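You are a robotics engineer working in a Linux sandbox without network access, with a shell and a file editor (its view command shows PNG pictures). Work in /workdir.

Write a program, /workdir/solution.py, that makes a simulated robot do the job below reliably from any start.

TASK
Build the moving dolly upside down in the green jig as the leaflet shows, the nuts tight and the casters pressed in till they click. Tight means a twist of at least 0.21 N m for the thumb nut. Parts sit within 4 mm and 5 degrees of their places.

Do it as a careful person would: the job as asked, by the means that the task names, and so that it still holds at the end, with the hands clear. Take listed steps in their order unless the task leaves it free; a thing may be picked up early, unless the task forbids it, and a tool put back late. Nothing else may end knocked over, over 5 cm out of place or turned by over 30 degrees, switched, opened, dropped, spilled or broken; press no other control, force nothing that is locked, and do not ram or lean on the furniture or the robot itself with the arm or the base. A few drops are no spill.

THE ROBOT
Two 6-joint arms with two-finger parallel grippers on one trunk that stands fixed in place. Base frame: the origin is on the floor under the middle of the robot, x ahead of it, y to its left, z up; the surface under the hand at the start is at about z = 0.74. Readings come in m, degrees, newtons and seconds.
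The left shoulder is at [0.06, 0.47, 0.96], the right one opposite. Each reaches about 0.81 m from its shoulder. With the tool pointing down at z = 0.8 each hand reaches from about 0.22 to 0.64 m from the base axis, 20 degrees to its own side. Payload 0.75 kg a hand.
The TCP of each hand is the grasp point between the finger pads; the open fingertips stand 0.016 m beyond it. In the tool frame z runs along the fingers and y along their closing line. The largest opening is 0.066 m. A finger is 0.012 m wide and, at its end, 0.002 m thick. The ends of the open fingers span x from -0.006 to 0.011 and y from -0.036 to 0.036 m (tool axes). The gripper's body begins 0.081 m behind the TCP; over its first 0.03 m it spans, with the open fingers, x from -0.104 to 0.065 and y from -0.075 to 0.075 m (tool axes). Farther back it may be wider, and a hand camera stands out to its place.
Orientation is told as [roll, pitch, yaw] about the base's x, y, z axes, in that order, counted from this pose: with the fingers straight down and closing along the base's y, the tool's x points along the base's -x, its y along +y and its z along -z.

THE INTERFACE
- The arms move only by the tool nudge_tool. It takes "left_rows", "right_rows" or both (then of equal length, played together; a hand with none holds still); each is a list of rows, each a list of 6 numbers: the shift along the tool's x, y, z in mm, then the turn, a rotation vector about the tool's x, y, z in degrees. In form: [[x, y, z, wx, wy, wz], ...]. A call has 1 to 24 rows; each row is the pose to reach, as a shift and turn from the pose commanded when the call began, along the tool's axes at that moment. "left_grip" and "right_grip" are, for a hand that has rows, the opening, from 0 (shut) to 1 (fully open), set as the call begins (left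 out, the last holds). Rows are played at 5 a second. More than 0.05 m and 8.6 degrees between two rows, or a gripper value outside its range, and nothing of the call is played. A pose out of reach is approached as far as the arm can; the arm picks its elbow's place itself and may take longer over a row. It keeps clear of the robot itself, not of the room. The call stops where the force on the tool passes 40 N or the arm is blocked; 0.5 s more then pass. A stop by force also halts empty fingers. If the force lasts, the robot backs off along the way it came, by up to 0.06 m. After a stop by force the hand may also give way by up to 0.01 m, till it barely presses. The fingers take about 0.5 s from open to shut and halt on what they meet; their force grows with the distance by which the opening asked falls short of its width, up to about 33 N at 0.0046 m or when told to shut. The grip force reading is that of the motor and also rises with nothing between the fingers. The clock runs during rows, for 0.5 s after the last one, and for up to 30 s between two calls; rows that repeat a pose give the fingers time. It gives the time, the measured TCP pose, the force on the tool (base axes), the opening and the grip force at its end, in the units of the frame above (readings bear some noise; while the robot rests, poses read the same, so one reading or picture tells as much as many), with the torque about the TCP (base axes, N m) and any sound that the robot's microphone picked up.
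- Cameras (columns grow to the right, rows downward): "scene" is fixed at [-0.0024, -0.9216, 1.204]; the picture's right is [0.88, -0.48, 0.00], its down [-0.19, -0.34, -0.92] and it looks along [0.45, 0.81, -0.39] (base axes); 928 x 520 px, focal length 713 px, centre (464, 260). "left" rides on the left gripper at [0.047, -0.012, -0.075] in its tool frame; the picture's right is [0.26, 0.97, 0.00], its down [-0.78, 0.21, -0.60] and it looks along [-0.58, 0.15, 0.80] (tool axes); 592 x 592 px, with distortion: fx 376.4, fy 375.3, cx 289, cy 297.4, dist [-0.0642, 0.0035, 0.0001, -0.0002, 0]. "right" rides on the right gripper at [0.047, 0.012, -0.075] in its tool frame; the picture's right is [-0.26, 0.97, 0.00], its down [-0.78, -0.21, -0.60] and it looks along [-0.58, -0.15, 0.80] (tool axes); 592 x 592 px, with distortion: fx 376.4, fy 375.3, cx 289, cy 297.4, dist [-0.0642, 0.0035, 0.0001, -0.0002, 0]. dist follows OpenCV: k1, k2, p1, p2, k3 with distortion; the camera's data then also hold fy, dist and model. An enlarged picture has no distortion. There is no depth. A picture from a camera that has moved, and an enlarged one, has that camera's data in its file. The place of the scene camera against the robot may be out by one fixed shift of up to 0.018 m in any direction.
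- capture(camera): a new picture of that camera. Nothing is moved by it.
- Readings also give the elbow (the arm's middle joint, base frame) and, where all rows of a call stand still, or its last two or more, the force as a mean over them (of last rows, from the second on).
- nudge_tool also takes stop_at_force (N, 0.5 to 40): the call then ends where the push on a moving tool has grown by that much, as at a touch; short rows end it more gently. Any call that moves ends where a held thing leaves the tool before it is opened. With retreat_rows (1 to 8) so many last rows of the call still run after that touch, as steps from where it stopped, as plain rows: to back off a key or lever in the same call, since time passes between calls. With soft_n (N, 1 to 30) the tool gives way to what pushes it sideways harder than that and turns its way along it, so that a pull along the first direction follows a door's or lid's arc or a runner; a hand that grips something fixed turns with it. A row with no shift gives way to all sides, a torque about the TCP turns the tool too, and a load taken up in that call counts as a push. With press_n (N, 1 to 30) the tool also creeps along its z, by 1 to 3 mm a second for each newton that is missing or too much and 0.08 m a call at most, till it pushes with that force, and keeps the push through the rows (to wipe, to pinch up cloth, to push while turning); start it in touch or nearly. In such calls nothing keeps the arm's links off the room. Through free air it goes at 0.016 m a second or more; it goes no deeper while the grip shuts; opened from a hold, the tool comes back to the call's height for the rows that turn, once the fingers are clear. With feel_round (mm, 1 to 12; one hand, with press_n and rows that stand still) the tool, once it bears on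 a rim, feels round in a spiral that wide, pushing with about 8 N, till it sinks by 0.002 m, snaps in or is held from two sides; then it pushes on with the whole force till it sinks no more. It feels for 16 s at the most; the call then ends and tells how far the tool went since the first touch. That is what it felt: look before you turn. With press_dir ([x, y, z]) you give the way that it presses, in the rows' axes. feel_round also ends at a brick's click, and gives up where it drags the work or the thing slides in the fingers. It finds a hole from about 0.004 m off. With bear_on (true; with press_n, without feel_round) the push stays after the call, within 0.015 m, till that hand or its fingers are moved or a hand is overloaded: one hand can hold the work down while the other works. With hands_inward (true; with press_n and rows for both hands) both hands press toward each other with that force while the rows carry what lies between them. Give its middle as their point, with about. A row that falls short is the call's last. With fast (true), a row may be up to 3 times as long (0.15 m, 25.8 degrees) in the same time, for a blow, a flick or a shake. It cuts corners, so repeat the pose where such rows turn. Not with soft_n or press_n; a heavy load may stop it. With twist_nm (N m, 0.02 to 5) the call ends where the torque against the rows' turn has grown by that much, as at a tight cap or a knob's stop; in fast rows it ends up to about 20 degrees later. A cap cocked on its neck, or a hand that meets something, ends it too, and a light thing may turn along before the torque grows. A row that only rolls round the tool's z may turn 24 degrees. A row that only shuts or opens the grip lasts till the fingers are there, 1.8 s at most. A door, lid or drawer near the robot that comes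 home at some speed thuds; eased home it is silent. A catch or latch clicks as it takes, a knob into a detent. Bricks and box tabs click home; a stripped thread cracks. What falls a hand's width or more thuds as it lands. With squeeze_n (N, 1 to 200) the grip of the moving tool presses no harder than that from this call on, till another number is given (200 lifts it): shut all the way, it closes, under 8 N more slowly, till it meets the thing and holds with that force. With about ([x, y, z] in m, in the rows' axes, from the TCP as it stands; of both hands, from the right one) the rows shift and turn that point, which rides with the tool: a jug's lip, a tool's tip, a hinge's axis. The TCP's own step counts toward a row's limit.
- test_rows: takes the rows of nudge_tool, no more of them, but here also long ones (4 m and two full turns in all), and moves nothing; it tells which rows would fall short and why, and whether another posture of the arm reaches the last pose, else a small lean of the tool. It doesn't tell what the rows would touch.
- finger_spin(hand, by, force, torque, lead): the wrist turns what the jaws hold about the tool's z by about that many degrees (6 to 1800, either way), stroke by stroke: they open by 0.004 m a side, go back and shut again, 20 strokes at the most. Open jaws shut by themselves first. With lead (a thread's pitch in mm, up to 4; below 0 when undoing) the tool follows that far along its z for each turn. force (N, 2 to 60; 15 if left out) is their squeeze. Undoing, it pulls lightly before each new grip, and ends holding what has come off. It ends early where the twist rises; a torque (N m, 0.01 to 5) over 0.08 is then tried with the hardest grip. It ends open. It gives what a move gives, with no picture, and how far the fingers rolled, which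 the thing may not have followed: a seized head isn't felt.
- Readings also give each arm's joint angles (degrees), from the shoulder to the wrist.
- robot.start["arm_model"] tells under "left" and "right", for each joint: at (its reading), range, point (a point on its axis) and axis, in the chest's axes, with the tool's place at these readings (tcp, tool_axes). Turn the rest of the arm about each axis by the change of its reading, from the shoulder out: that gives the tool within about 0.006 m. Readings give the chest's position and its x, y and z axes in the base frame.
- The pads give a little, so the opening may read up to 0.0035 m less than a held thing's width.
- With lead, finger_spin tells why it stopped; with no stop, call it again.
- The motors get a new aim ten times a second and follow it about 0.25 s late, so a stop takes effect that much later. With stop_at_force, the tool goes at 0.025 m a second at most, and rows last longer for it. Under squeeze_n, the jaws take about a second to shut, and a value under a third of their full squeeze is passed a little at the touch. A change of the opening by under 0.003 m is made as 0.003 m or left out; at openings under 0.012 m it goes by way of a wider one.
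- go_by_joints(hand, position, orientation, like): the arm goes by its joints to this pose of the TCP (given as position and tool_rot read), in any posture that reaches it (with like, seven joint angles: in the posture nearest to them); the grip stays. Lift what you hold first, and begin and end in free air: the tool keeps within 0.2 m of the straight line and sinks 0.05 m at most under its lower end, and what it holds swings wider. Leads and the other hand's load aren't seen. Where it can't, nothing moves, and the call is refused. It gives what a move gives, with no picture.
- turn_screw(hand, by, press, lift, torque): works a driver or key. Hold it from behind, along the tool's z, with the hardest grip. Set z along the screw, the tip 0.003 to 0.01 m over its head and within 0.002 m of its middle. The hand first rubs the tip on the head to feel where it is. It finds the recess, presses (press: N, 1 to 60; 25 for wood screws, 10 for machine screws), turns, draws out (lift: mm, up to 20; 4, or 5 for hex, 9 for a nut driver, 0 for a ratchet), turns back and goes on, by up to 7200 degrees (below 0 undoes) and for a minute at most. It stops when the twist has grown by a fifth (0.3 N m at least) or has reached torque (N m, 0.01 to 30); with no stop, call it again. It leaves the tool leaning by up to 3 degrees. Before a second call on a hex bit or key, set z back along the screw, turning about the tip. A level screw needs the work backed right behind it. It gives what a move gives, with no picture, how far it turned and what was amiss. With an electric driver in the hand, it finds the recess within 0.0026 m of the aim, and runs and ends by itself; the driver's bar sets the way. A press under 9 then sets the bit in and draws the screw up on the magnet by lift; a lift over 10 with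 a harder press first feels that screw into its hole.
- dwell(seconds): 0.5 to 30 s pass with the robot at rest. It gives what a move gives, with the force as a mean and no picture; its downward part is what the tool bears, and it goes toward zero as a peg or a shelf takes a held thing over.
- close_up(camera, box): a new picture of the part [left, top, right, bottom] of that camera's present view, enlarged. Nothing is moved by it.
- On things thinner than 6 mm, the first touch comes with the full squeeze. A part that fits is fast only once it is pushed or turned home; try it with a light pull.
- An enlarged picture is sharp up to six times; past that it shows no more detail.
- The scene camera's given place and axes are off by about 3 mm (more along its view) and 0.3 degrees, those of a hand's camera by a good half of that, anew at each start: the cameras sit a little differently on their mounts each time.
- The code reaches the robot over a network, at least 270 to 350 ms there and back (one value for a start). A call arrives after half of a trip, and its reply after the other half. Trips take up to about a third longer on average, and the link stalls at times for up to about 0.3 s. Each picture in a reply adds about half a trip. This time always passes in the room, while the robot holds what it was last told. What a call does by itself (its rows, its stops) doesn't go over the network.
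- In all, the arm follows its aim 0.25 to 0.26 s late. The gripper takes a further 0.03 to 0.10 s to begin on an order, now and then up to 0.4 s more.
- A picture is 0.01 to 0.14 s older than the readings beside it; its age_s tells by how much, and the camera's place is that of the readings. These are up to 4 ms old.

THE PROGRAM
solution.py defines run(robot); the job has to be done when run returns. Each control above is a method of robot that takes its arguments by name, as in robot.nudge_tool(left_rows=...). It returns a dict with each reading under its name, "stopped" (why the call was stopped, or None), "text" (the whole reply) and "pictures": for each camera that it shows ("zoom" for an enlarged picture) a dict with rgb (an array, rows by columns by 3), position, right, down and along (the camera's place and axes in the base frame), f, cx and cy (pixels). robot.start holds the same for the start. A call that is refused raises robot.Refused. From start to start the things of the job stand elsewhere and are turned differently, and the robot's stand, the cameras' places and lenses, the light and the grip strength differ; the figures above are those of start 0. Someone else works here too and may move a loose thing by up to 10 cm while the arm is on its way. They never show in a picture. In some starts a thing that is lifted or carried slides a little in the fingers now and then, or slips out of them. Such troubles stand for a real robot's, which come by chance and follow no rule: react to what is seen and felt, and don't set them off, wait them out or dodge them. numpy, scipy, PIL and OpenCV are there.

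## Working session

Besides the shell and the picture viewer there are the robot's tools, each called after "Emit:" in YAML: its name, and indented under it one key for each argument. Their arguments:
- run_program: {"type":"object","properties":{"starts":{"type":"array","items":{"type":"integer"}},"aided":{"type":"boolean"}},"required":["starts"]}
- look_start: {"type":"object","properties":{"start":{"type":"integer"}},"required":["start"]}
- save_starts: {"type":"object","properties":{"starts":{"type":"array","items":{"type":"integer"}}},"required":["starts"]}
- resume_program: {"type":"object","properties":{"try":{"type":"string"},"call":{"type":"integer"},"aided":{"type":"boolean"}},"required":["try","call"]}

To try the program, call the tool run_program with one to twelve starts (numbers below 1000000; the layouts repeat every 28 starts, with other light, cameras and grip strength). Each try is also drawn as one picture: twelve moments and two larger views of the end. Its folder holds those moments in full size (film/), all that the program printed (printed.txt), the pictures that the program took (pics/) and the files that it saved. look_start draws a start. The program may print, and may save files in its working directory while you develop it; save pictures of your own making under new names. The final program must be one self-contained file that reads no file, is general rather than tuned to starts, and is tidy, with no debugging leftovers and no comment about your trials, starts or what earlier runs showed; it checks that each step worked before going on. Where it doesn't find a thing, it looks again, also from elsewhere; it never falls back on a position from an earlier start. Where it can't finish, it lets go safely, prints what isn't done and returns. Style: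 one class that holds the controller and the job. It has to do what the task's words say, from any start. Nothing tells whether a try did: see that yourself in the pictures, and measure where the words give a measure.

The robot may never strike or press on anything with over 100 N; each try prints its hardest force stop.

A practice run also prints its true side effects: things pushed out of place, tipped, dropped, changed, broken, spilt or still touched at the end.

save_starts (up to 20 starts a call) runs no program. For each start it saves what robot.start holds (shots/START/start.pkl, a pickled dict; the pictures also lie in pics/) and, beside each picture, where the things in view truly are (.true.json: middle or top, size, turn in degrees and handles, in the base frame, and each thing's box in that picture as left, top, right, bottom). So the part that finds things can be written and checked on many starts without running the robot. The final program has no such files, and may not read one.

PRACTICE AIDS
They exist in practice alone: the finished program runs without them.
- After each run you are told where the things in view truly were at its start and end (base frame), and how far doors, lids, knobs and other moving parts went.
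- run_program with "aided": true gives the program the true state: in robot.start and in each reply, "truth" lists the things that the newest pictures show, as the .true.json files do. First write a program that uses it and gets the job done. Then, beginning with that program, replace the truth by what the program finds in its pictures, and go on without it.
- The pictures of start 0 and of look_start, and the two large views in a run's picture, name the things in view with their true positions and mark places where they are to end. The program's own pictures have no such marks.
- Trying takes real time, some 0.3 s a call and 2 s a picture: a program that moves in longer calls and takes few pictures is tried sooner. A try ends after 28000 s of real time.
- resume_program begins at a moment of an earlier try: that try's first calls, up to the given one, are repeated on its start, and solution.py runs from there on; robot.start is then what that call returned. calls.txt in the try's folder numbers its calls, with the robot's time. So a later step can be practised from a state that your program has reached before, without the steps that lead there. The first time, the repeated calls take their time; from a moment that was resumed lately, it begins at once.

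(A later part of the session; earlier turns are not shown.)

View /workdir/m.png

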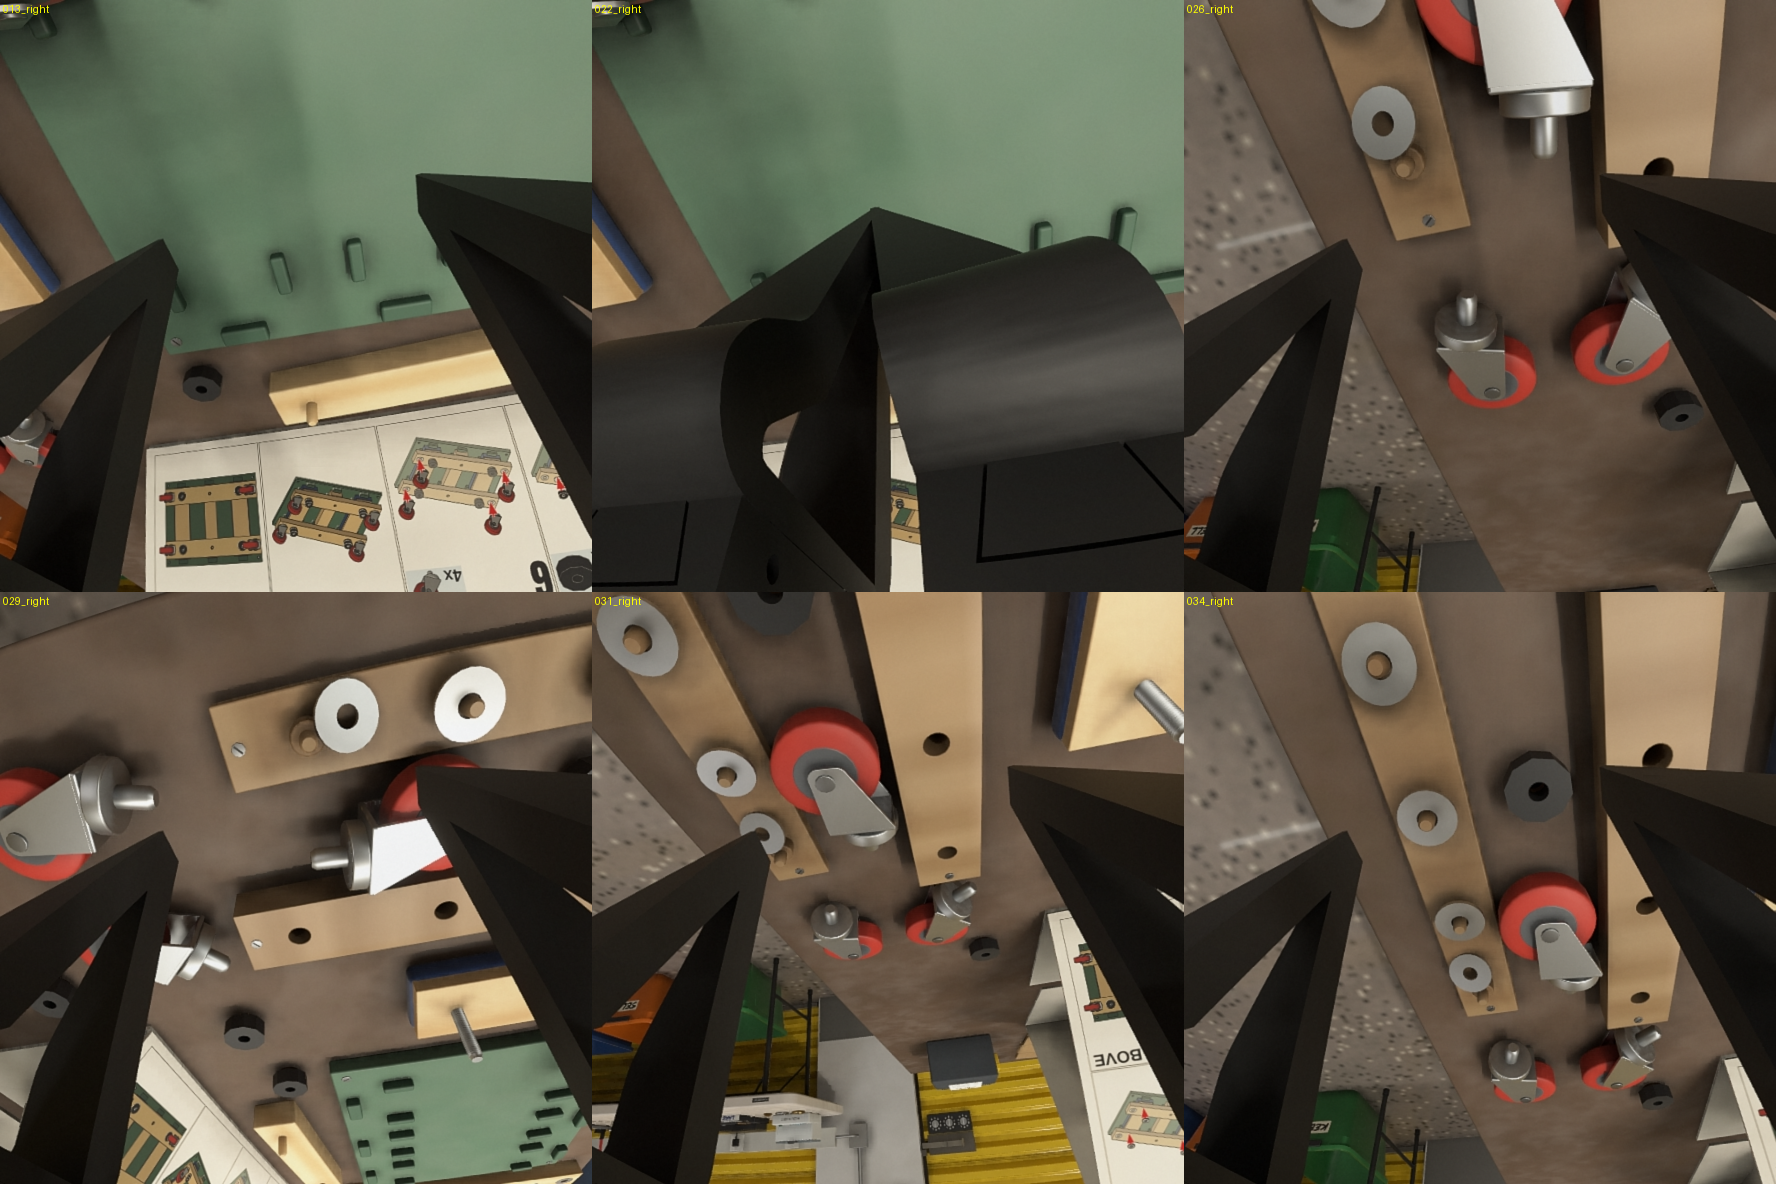

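```bash
cd /workdir && ls -la . dev runs && cat dev/base0.py dev/kin.py
```

```text
.:
total 6608
drwxr-xr-x  7 agent agent    4096 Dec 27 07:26 .
drwxr-xr-x 22 root  root     4096 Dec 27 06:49 ..
-rw-r--r--  1 agent agent  452452 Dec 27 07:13 cal.pkl
drwxr-xr-x  3 agent agent    4096 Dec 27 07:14 dev
-rw-r--r--  1 agent agent 2184809 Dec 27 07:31 m.png
-rw-r--r--  1 agent agent 4035170 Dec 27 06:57 m1.png
-rw-r--r--  1 agent agent   48325 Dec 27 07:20 m2.png
drwxr-xr-x  2 agent agent    4096 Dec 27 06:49 pics
drwxr-xr-x 15 agent agent    4096 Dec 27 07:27 runs
drwxr-xr-x 16 agent agent    4096 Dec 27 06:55 shots
-rw-r--r--  1 agent agent    1604 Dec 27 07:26 solution.py
drwxr-xr-x  3 agent agent    4096 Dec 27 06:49 start0

dev:
total 56
drwxr-xr-x 3 agent agent 4096 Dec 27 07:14 .
drwxr-xr-x 7 agent agent 4096 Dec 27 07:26 ..
drwxr-xr-x 2 agent agent 4096 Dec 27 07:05 __pycache__
-rw-r--r-- 1 agent agent 1090 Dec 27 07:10 an1.py
-rw-r--r-- 1 agent agent 1807 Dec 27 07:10 an2.py
-rw-r--r-- 1 agent agent  856 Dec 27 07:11 an3.py
-rw-r--r-- 1 agent agent 1651 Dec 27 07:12 an4.py
-rw-r--r-- 1 agent agent 1571 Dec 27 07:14 an5.py
-rw-r--r-- 1 agent agent 1611 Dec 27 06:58 base0.py
-rw-r--r-- 1 agent agent 1392 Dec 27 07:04 kin.py
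-rw-r--r-- 1 agent agent  713 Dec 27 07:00 mont.py
-rw-r--r-- 1 agent agent 7299 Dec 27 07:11 trk0.py
-rw-r--r-- 1 agent agent  622 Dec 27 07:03 u.py

runs:
total 60
drwxr-xr-x 15 agent agent 4096 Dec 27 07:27 .
drwxr-xr-x  7 agent agent 4096 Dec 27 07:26 ..
drwxr-xr-x  4 agent agent 4096 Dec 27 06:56 002_start0
drwxr-xr-x  4 agent agent 4096 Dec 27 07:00 003_start1
drwxr-xr-x  4 agent agent 4096 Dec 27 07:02 004_start5
drwxr-xr-x  4 agent agent 4096 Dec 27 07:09 005_start1
drwxr-xr-x  4 agent agent 4096 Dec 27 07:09 005_start2
drwxr-xr-x  4 agent agent 4096 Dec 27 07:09 005_start3
drwxr-xr-x  4 agent agent 4096 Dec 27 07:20 006_start1
drwxr-xr-x  4 agent agent 4096 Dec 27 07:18 006_start6
drwxr-xr-x  4 agent agent 4096 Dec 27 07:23 007_start1
drwxr-xr-x  4 agent agent 4096 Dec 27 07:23 007_start2
drwxr-xr-x  4 agent agent 4096 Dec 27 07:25 007_start3
drwxr-xr-x  4 agent agent 4096 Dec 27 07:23 007_start6
drwxr-xr-x  4 agent agent 4096 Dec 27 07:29 008_start1
import numpy as np, pickle, time
from scipy.spatial.transform import Rotation as Rot
R0=np.diag([-1.,1,-1])
def rpy(r,p,y): return Rot.from_euler('xyz',[r,p,y],degrees=True).as_matrix()@R0
class B:
    def __init__(s,robot):
        s.r=robot; s.last=robot.start; s.log=[]; s.n=0
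        s.cmd={h:s.read(h) for h in ('left','right')}
    def call(s,name,**k):
        t=time.time()
        r=getattr(s.r,name)(**k); s.n+=1
        if 'left_position' in r: s.last=r
        s.log.append((s.n,name,k,{a:b for a,b in r.items() if a!='pictures'},{c:{a:b for a,b in p.items() if a!='rgb'} for c,p in r.get('pictures',{}).items()},time.time()-t))
        return r
    def read(s,h): return np.array(s.last[h+'_position']),rpy(*s.last[h+'_tool_rot'])
    def goto(s,h,p,R,grip=None,step=0.04,**k):
        while True:
            p0,Rc=s.cmd[h]
            d=Rc.T@(np.array(p)-p0); w=Rot.from_matrix(Rc.T@R).as_rotvec(degrees=True)
            n=int(max(1,np.ceil(np.linalg.norm(d)/step),np.ceil(np.linalg.norm(w)/8)))
            m=min(n,24)
            rows=[list(d*1000*i/n)+list(w*i/n) for i in range(1,m+1)]
            kk={h+'_rows':[[float(x) for x in r] for r in rows]}
            if grip is not None: kk[h+'_grip']=grip
            r=s.call('nudge_tool',**kk,**k)
            s.cmd[h]=(p0+Rc@d*m/n,Rc@Rot.from_rotvec(w*m/n,degrees=True).as_matrix())
            if m==n or r['stopped']: return r
    def err(s,h):
        p,R=s.read(h); pc,Rc=s.cmd[h]
        return np.round((p-pc)*1000,1),np.round(Rot.from_matrix(R@Rc.T).as_rotvec(degrees=True),1)
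    def save(s): pickle.dump(s.log,open('log.pkl','wb'))
import numpy as np
from scipy.spatial.transform import Rotation as Rot
J6=[0,1,3,4,5,6]
def rod(w):
    t=np.linalg.norm(w)
    if t<1e-12: return np.eye(3)
    k=w/t; K=np.array([[0,-k[2],k[1]],[k[2],0,-k[0]],[-k[1],k[0],0]])
    return np.eye(3)+np.sin(t)*K+(1-np.cos(t))*K@K
def logr(R): return Rot.from_matrix(R).as_rotvec()
class Kin:
    def __init__(s,start,h):
        m=start['arm_model'][h]; c=np.array(start['chest position'])
        s.at=np.radians(m['at'])[J6]; s.rng=np.radians(m['range'])[J6]
        s.P=np.array(m['point'])[J6]+c; s.A=np.array(m['axis'])[J6]; s.A/=np.linalg.norm(s.A,axis=1)[:,None]
        s.p=np.array(m['tcp'])+c; s.R=Rot.from_matrix(np.array(m['tool_axes']).T).as_matrix()
    def fk(s,q):
        R=np.eye(3);t=np.zeros(3);P=[];A=[]
        for j in range(6):
            P.append(R@s.P[j]+t);A.append(R@s.A[j])
            Rj=rod(s.A[j]*(q[j]-s.at[j])); t=t+R@(s.P[j]-Rj@s.P[j]); R=R@Rj
        p=R@s.p+t; P=np.array(P);A=np.array(A)
        s.PP=P;s.AA=A
        return p,R@s.R,np.vstack([np.cross(A,p-P).T,A.T])
    def ik(s,p,R,q):
        q=np.array(q,float)
        for i in range(60):
            p1,R1,J=s.fk(q); e=np.r_[p-p1,logr(R@R1.T)]
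            if np.abs(e).max()<1e-6: break
            d=np.linalg.solve(J.T@J+1e-6*np.eye(6),J.T@e); q=np.clip(q+d*min(1,0.3/np.abs(d).max()),s.rng[:,0],s.rng[:,1])
        return q,np.abs(e).max()<1e-4
```

```bash
cd /workdir && cat dev/trk0.py && cat dev/u.py dev/mont.py && cat dev/an5.py
```

```text
import numpy as np, cv2
from scipy.spatial import ConvexHull
from types import SimpleNamespace as NS
from kin import rod,logr
def pose(p=(0,0,0),R=None):
    T=np.eye(4); T[:3,3]=p
    if R is not None: T[:3,:3]=R
    return T
def inv(T): return pose(-T[:3,:3].T@T[:3,3],T[:3,:3].T)
def app(T,X): return np.asarray(X)@T[:3,:3].T+T[:3,3]
def moved(T,d): return pose(T[:3,3]+d[:3],rod(d[3:])@T[:3,:3])
def diff(A,B): return np.r_[A[:3,3]-B[:3,3],logr(A[:3,:3]@B[:3,:3].T)]
def solid(pts):
    pts=np.asarray(pts,float)/1000; h=ConvexHull(pts); E=[]
    for i,(sx,nb) in enumerate(zip(h.simplices,h.neighbors)):
        for k,j in enumerate(nb):
            c=h.equations[i,:3]@h.equations[j,:3]
            if j>i and c<0.99999:
                a,b=np.delete(sx,k); E.append(np.r_[pts[a],pts[b],h.equations[i,:3],h.equations[j,:3],c<0.75])
    return NS(planes=np.unique(h.equations.round(7),axis=0),edges=np.array(E))
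def box(x,y,z0,z1,at=(0,0)): return solid([[at[0]+a*x/2,at[1]+b*y/2,z] for a in(-1,1) for b in(-1,1) for z in(z0,z1)])
def ring(r,z,at=(0,0),n=24):
    t=np.arange(n)*2*np.pi/n; return np.c_[at[0]+r*np.cos(t),at[1]+r*np.sin(t),np.full(n,z)]
def rodz(r,z0,z1,at=(0,0),n=24): return solid(np.r_[ring(r,z0,at,n),ring(r,z1,at,n)])
def mark(r,z,at=(0,0)):
    a=ring(r,z,at)/1000; up=np.tile([0,0,1.],(len(a),1))
    return NS(planes=None,edges=np.c_[a,np.roll(a,1,0),up,up,np.ones(len(a))])
def shape(*parts): return NS(solids=[p.planes for p in parts if p.planes is not None],edges=np.vstack([p.edges for p in parts]),part=np.concatenate([[i]*len(p.edges) for i,p in enumerate(parts)]))
def view(p):
    v=NS(rgb=p['rgb'],T=pose(p['position'],np.array([p['right'],p['down'],p['along']]).T),f=np.array([p['f'],p.get('fy',p['f'])]),c=np.array([p['cx'],p['cy']])-0.0,k=p.get('dist',[0,0]))
    u,_,w=np.linalg.svd(v.T[:3,:3]); v.T[:3,:3]=u@w
    v.img=cv2.GaussianBlur(np.sqrt(p['rgb'].astype(np.float32)+8)*16,(0,0),0.7); return v
def proj(v,Xc):
    n=Xc[:,:2]/np.maximum(Xc[:,2:],1e-3); r=np.minimum((n*n).sum(1,keepdims=True),2.5)
    return n*(1+v.k[0]*r+v.k[1]*r*r)*v.f+v.c
def blocked(solids,X,eye):
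    hit=np.zeros(len(X),bool); D=eye-X
    for P in solids:
        d=X@P[:,:3].T+P[:,3]+2e-4; s=D@P[:,:3].T; t=-d/np.where(np.abs(s)<1e-12,1e-12,s)
        hit|=np.maximum(np.where(s<0,t,0).max(1),0)<np.where(s>=0,t,1).min(1)
    return hit
def outline(v,sh,Tco,step=6):
    eye=inv(Tco)[:3,3]; E=sh.edges
    f1=((eye-E[:,:3])*E[:,6:9]).sum(1)>0; f2=((eye-E[:,:3])*E[:,9:12]).sum(1)>0
    a,b=app(Tco,E[:,:3]),app(Tco,E[:,3:6])
    idx=np.flatnonzero(((f1!=f2)|(f1&(E[:,12]>0)))&(np.maximum(a[:,2],b[:,2])>0.02))
    L=np.minimum(np.linalg.norm(proj(v,a[idx])-proj(v,b[idx]),axis=1),1500); cum=np.r_[0,np.cumsum(L)]
    s=np.arange(step/2,cum[-1],step); k=np.searchsorted(cum,s)-1; t=((s-cum[k])/L[k])[:,None]; e=idx[k]
    X=E[e,:3]*(1-t)+E[e,3:6]*t; Tn=E[e,3:6]-E[e,:3]; Tn/=np.linalg.norm(Tn,axis=1,keepdims=True)
    Xc=app(Tco,X); uv=proj(v,Xc); d=proj(v,app(Tco,X+Tn*1e-4))-uv; d/=np.linalg.norm(d,axis=1,keepdims=True)+1e-12
    h,w=v.rgb.shape[:2]; ok=(Xc[:,2]>0.02)&(uv>3).all(1)&(uv<[w-4,h-4]).all(1)
    ok[ok]=~blocked(sh.solids,X[ok],eye)
    if getattr(v,'hide',None) is not None: ok[ok]=~v.hide[uv[ok,1].astype(int),uv[ok,0].astype(int)]
    return NS(X=X[ok],uv=uv[ok],n=d[ok][:,::-1]*[1,-1],part=sh.part[e[ok]],sil=(f1!=f2)[e[ok]])
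def profile(v,uv,n,R):
    s=np.arange(-R-1,R+2,dtype=np.float32); P=0
    for o in(-1.2,0,1.2):
        q=(uv[:,None]+n[:,None]*s[None,:,None]+o*(n[:,::-1]*[1,-1])[:,None]).astype(np.float32)
        P=P+cv2.remap(v.img,q[...,0],q[...,1],cv2.INTER_LINEAR,borderMode=cv2.BORDER_REPLICATE)/3
    return np.linalg.norm(P[:,2:]-P[:,:-2],axis=2)/2
def peaks(g,R,K=3,thr=2.5):
    m=g[:,1:-1]; is_=(m>=g[:,:-2])&(m>g[:,2:])&(m>thr); sc=np.where(is_,m,0)
    k=np.argsort(-sc,1)[:,:K]; r=np.arange(len(g))[:,None]; a,b,c=g[r,k],g[r,k+1],g[r,k+2]
    return k+1-R+0.5*(a-c)/np.minimum(a-2*b+c,-1e-6)*(sc[r,k]>0),sc[r,k]
def fit(v,sh,Tco,radii=(8,4,3),step=5):
    for R in radii:
        o=outline(v,sh,Tco,step); off,st=peaks(profile(v,o.uv,o.n,R),R); st=st/(st+10)
        for sig in np.geomspace(R/2,max(R/5,.5),5):
            Xc=app(Tco,o.X); uv=proj(v,Xc); r=off-((uv-o.uv)*o.n).sum(1)[:,None]
            w=st*np.exp(-r*r/2/sig**2); W=w.sum(1); r=(w*r).sum(1)/(W+1e-9); W=W/(W+.15)
            g=np.stack([((proj(v,Xc+e*1e-5)-uv)*o.n).sum(1)/1e-5 for e in np.eye(3)],1)
            J=np.c_[g,np.cross(Xc-Tco[:3,3],g)]; H=J.T@(J*W[:,None])
            Tco=moved(Tco,np.linalg.solve(H+np.diag([1e4]*3+[100]*3),J.T@(W*r)))
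    return Tco,o,r,W,H
def coarse(v,sh,Tco,R=50):
    o=outline(v,sh,Tco,7)
    im=cv2.GaussianBlur(v.img,(0,0),1.5); gx=cv2.Sobel(im,-1,1,0)/8; gy=cv2.Sobel(im,-1,0,1)/8
    G=[]
    for a in np.arange(8)*np.pi/8:
        g=np.linalg.norm(gx*np.cos(a)+gy*np.sin(a),axis=2); g2=np.linalg.norm(-gx*np.sin(a)+gy*np.cos(a),axis=2); g=np.maximum(g-g2,0); g=g/(g+4)
        g[v.hide]=.1
        G.append(np.pad(cv2.GaussianBlur(g,(0,0),2),R+40,constant_values=.1))
    b=np.round(np.arctan2(o.n[:,1],o.n[:,0])/np.pi*8).astype(int)%8; best=(-1,); c=o.uv.mean(0)
    for a in np.radians(np.arange(-6,6.1,1)):
      for sc in (.96,1,1.04):
        uv=np.round((o.uv-c)@np.array([[np.cos(a),np.sin(a)],[-np.sin(a),np.cos(a)]])*sc+c).astype(int).clip(-39,630)+40; S=0
        for (x,y),k in zip(uv,b): S=S+G[k][y:y+2*R+1:2,x:x+2*R+1:2]
        if S.max()>best[0]: y,x=np.unravel_index(S.argmax(),S.shape); best=(S.max(),uv-40+[2*x-R,2*y-R])
    for i in range(6):
        Xc=app(Tco,o.X); uv=proj(v,Xc); g=np.stack([(proj(v,Xc+e*1e-5)-uv)/1e-5 for e in np.eye(3)],2).reshape(-1,3); Xc=np.repeat(Xc,2,0)
        J=np.c_[g,np.cross(Xc,g)]; d=np.linalg.solve(J.T@J/len(J)+np.diag([1e5]*3+[10]*3),J.T@(best[1]-uv).ravel()/len(J)); Tco=pose(d[:3],rod(d[3:]))@Tco
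    return Tco
def draw(v,o,W=None,s=1):
    im=cv2.resize(v.rgb,None,fx=s,fy=s,interpolation=cv2.INTER_CUBIC)
    for k,p in enumerate(o.uv): cv2.circle(im,tuple(int(x) for x in((p+.5)*s-.5)*16),12,(255,0,255) if W is None or W[k]>.5 else (0,0,255),-1,cv2.LINE_AA,4)
    return im
def jig(sx=24,sy=8,ex=12,ey=30,h=6,xs=72.7,xe=112.5,ya=33.25,yb=25,px=250,py=320,sr=3.7,scx=114,scy=150,t=10):
    return shape(box(px,py,-t,0),*[box(sx,sy,0,h,(a*xs,y)) for a in(-1,1) for y in(-100-ya,-100+ya,-yb,yb,100-ya,100+ya)],*[box(ex,ey,0,h,(a*xe,y)) for a in(-1,1) for y in(-100,0,100)],*[mark(sr,0.3,(a*scx,b*scy)) for a in(-1,1) for b in(-1,1)])
def pnp(v,X,uv,T):
    from scipy.optimize import least_squares
    X=np.array(X)/1000.; f=least_squares(lambda d:(proj(v,app(moved(T,d),X))-uv).ravel(),np.zeros(6)); return moved(T,f.x)
def score(v,sh,T,sig=1.2):
    o=outline(v,sh,T,3); off,st=peaks(profile(v,o.uv,o.n,4),4); return (st/(st+10)*np.exp(-off**2/2/sig**2)).max(1).sum(),len(off)
def tune(make,par,views,Ts,keys,steps=(1,.5,.25),refit=True):
    par=dict(par)
    for st in steps:
        for k in keys:
            def sc(x):
                sh=make(**{**par,k:x}); s=np.array([score(v,sh,T) for v,T in zip(views,Ts)]).sum(0); return s[0]/s[1]
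            xs=par[k]+st*np.arange(-2,3); par[k]=float(xs[np.argmax([sc(x) for x in xs])])
        if refit: sh=make(**par); Ts=[fit(v,sh,T,(4,3))[0] for v,T in zip(views,Ts)]
        print(par)
    return par,Ts
import numpy as np,json,cv2,pickle,glob
from PIL import Image
def load(f):
    f=f.replace('.png','').replace('.json','')
    d=json.load(open(f+'.json')); d={k:(np.array(v) if isinstance(v,list) else v) for k,v in d.items()}
    d['rgb']=np.array(Image.open(f+'.png').convert('RGB')); return d
def back(d,uv,z):
    uv=np.array(uv,float).reshape(-1,2)
    K=np.array([[d['f'],0,d['cx']],[0,d.get('fy',d['f']),d['cy']],[0,0,1]])
    n=cv2.undistortPoints(uv[:,None],K,np.array(d.get('dist',[0]*5),float))[:,0]
    r=n[:,:1]*d['right']+n[:,1:]*d['down']+d['along']
    return d['position']+r*((z-d['position'][2])/r[:,2:])
import sys,glob
from PIL import Image,ImageDraw
def mont(files,out='m.png',cols=3,scale=1.0,rot=False):
    ims=[Image.open(f).convert('RGB') for f in files]
    w=max(i.width for i in ims); h=max(i.height for i in ims)
    w=int(w*scale);h=int(h*scale)
    W=Image.new('RGB',(w*min(cols,len(ims)),h*((len(ims)+cols-1)//cols)))
    for k,(i,f) in enumerate(zip(ims,files)):
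        if rot: i=i.rotate(180)
        i=i.resize((int(i.width*scale),int(i.height*scale)),Image.LANCZOS)
        ImageDraw.Draw(i).text((3,3),f.split('/')[-1][:-4],fill=(255,255,0))
        W.paste(i,(w*(k%cols),h*(k//cols)))
    W.save(out)
if __name__=='__main__':
    mont(sys.argv[3:],cols=int(sys.argv[1]),scale=float(sys.argv[2]))
import sys; sys.path.insert(0,'dev')
from trk0 import *; from u import *; from base0 import *; from kin import *
from scipy.optimize import least_squares
np.set_printoptions(precision=2,suppress=True,linewidth=190)
out=pickle.load(open('cal.pkl','rb'))
def grav(K,q):
    p,R,J=K.fk(q); P,A=K.PP,K.AA; g=np.array([0,0,-9.81])
    pts=[(P[1]+P[2])/2*0+P[1]+(P[2]-P[1])*.66,(P[2]+P[4])/2,P[4]+(p-P[4])*.5]; first=[1,2,4]; m=[.8,.8,1.0]
    return np.array([sum(mk*np.cross(x-P[j],g)@A[j] for x,f,mk in zip(pts,first,m) if f>=j) for j in range(6)])
for mode in ['off','off+grav','off+grav+base']:
  print(mode)
  for (run,h),D in out.items():
    start=pickle.load(open(f'runs/{run}/log.pkl','rb'))[0][3]; K=Kin(start,h); D=[d for d in D if d['W']>.58]
    G=[grav(K,d['q']) for d in D]
    def res(x,pr=True):
        o=[]
        for d,g in zip(D,G):
            dq=np.radians(x[:6]+(np.r_[0,x[6:10],0]*g if mode!='off' else 0)); p,R,_=K.fk(d['q']+dq)
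            T=pose(p,R)@moved(np.eye(4),np.r_[x[10:13]/1000,np.radians(x[13:16])])
            T=pose(x[16:19]/1000)@T
            if 'base' in mode: T=pose([.06,0,.9])@pose([0,0,0],rod(np.radians(np.r_[x[19:21],0])))@pose([-.06,0,-.9])@T
            e=diff(d['true'],T); o.append(np.r_[e[:3]*1000,np.degrees(e[3:])*4])
        o=np.array(o)
        return np.r_[o.ravel()/.3,x[10:13]/2,x[13:16]/.2,x[:10]/10,x[16:]/10] if pr else o
    f=least_squares(res,np.zeros(21),loss='soft_l1'); x=f.x
    print(' ',run[-1],h[0],'b',x[:6],'c',x[6:10],'mount',x[10:16],'shift',x[16:],'res',1.48*np.median(np.abs(res(x,False)),0))
```

View /workdir/start0/pics/000_scene.png

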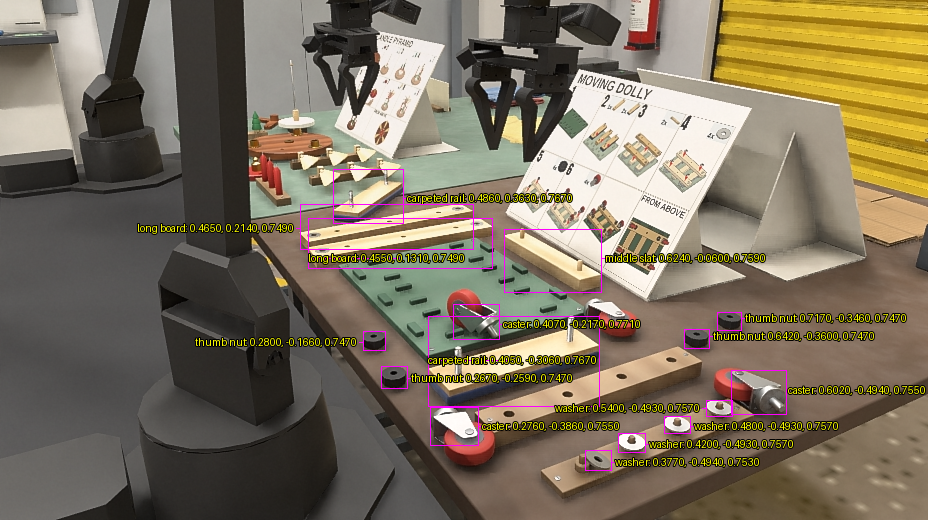

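```bash
cd /workdir && ls runs/004_start5/pics/*.png runs/002_start0/pics/*.png runs/006_start6/pics/*.png runs/003_start1/pics/*.png | tr '\n' ' ' ; python3 dev/mont.py 5 0.62 runs/004_start5/pics/0[0-2]*.png
```

```text
runs/002_start0/pics/000_left.png runs/002_start0/pics/000_right.png runs/002_start0/pics/000_scene.png runs/002_start0/pics/001_zoom.png runs/002_start0/pics/002_zoom.png runs/002_start0/pics/003_zoom.png runs/002_start0/pics/004_zoom.png runs/002_start0/pics/005_zoom.png runs/002_start0/pics/006_zoom.png runs/002_start0/pics/007_zoom.png runs/002_start0/pics/008_zoom.png runs/002_start0/pics/009_zoom.png runs/003_start1/pics/000_left.png runs/003_start1/pics/000_right.png runs/003_start1/pics/000_scene.png runs/003_start1/pics/003_right.png runs/003_start1/pics/006_right.png runs/003_start1/pics/008_right.png runs/003_start1/pics/011_right.png runs/003_start1/pics/013_right.png runs/003_start1/pics/016_right.png runs/003_start1/pics/018_right.png runs/003_start1/pics/021_right.png runs/003_start1/pics/023_right.png runs/004_start5/pics/000_left.png runs/004_start5/pics/000_right.png runs/004_start5/pics/000_scene.png runs/004_start5/pics/004_scene.png runs/004_start5/pics/005_zoom.png runs/004_start5/pics/006_zoom.png runs/004_start5/pics/007_zoom.png runs/004_start5/pics/008_zoom.png runs/004_start5/pics/009_zoom.png runs/004_start5/pics/010_zoom.png runs/004_start5/pics/011_zoom.png runs/004_start5/pics/012_zoom.png runs/004_start5/pics/013_zoom.png runs/004_start5/pics/015_zoom.png runs/004_start5/pics/016_zoom.png runs/004_start5/pics/017_zoom.png runs/004_start5/pics/018_zoom.png runs/004_start5/pics/019_zoom.png runs/004_start5/pics/020_zoom.png runs/004_start5/pics/023_right.png runs/006_start6/pics/000_left.png runs/006_start6/pics/000_right.png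 runs/006_start6/pics/000_scene.png runs/006_start6/pics/004_zoom.png runs/006_start6/pics/006_zoom.png runs/006_start6/pics/009_zoom.png runs/006_start6/pics/013_right.png runs/006_start6/pics/015_right.png runs/006_start6/pics/017_right.png runs/006_start6/pics/020_right.png runs/006_start6/pics/022_right.png runs/006_start6/pics/026_right.png runs/006_start6/pics/029_right.png runs/006_start6/pics/031_right.png runs/006_start6/pics/034_right.png runs/006_start6/pics/037_right.png 
```

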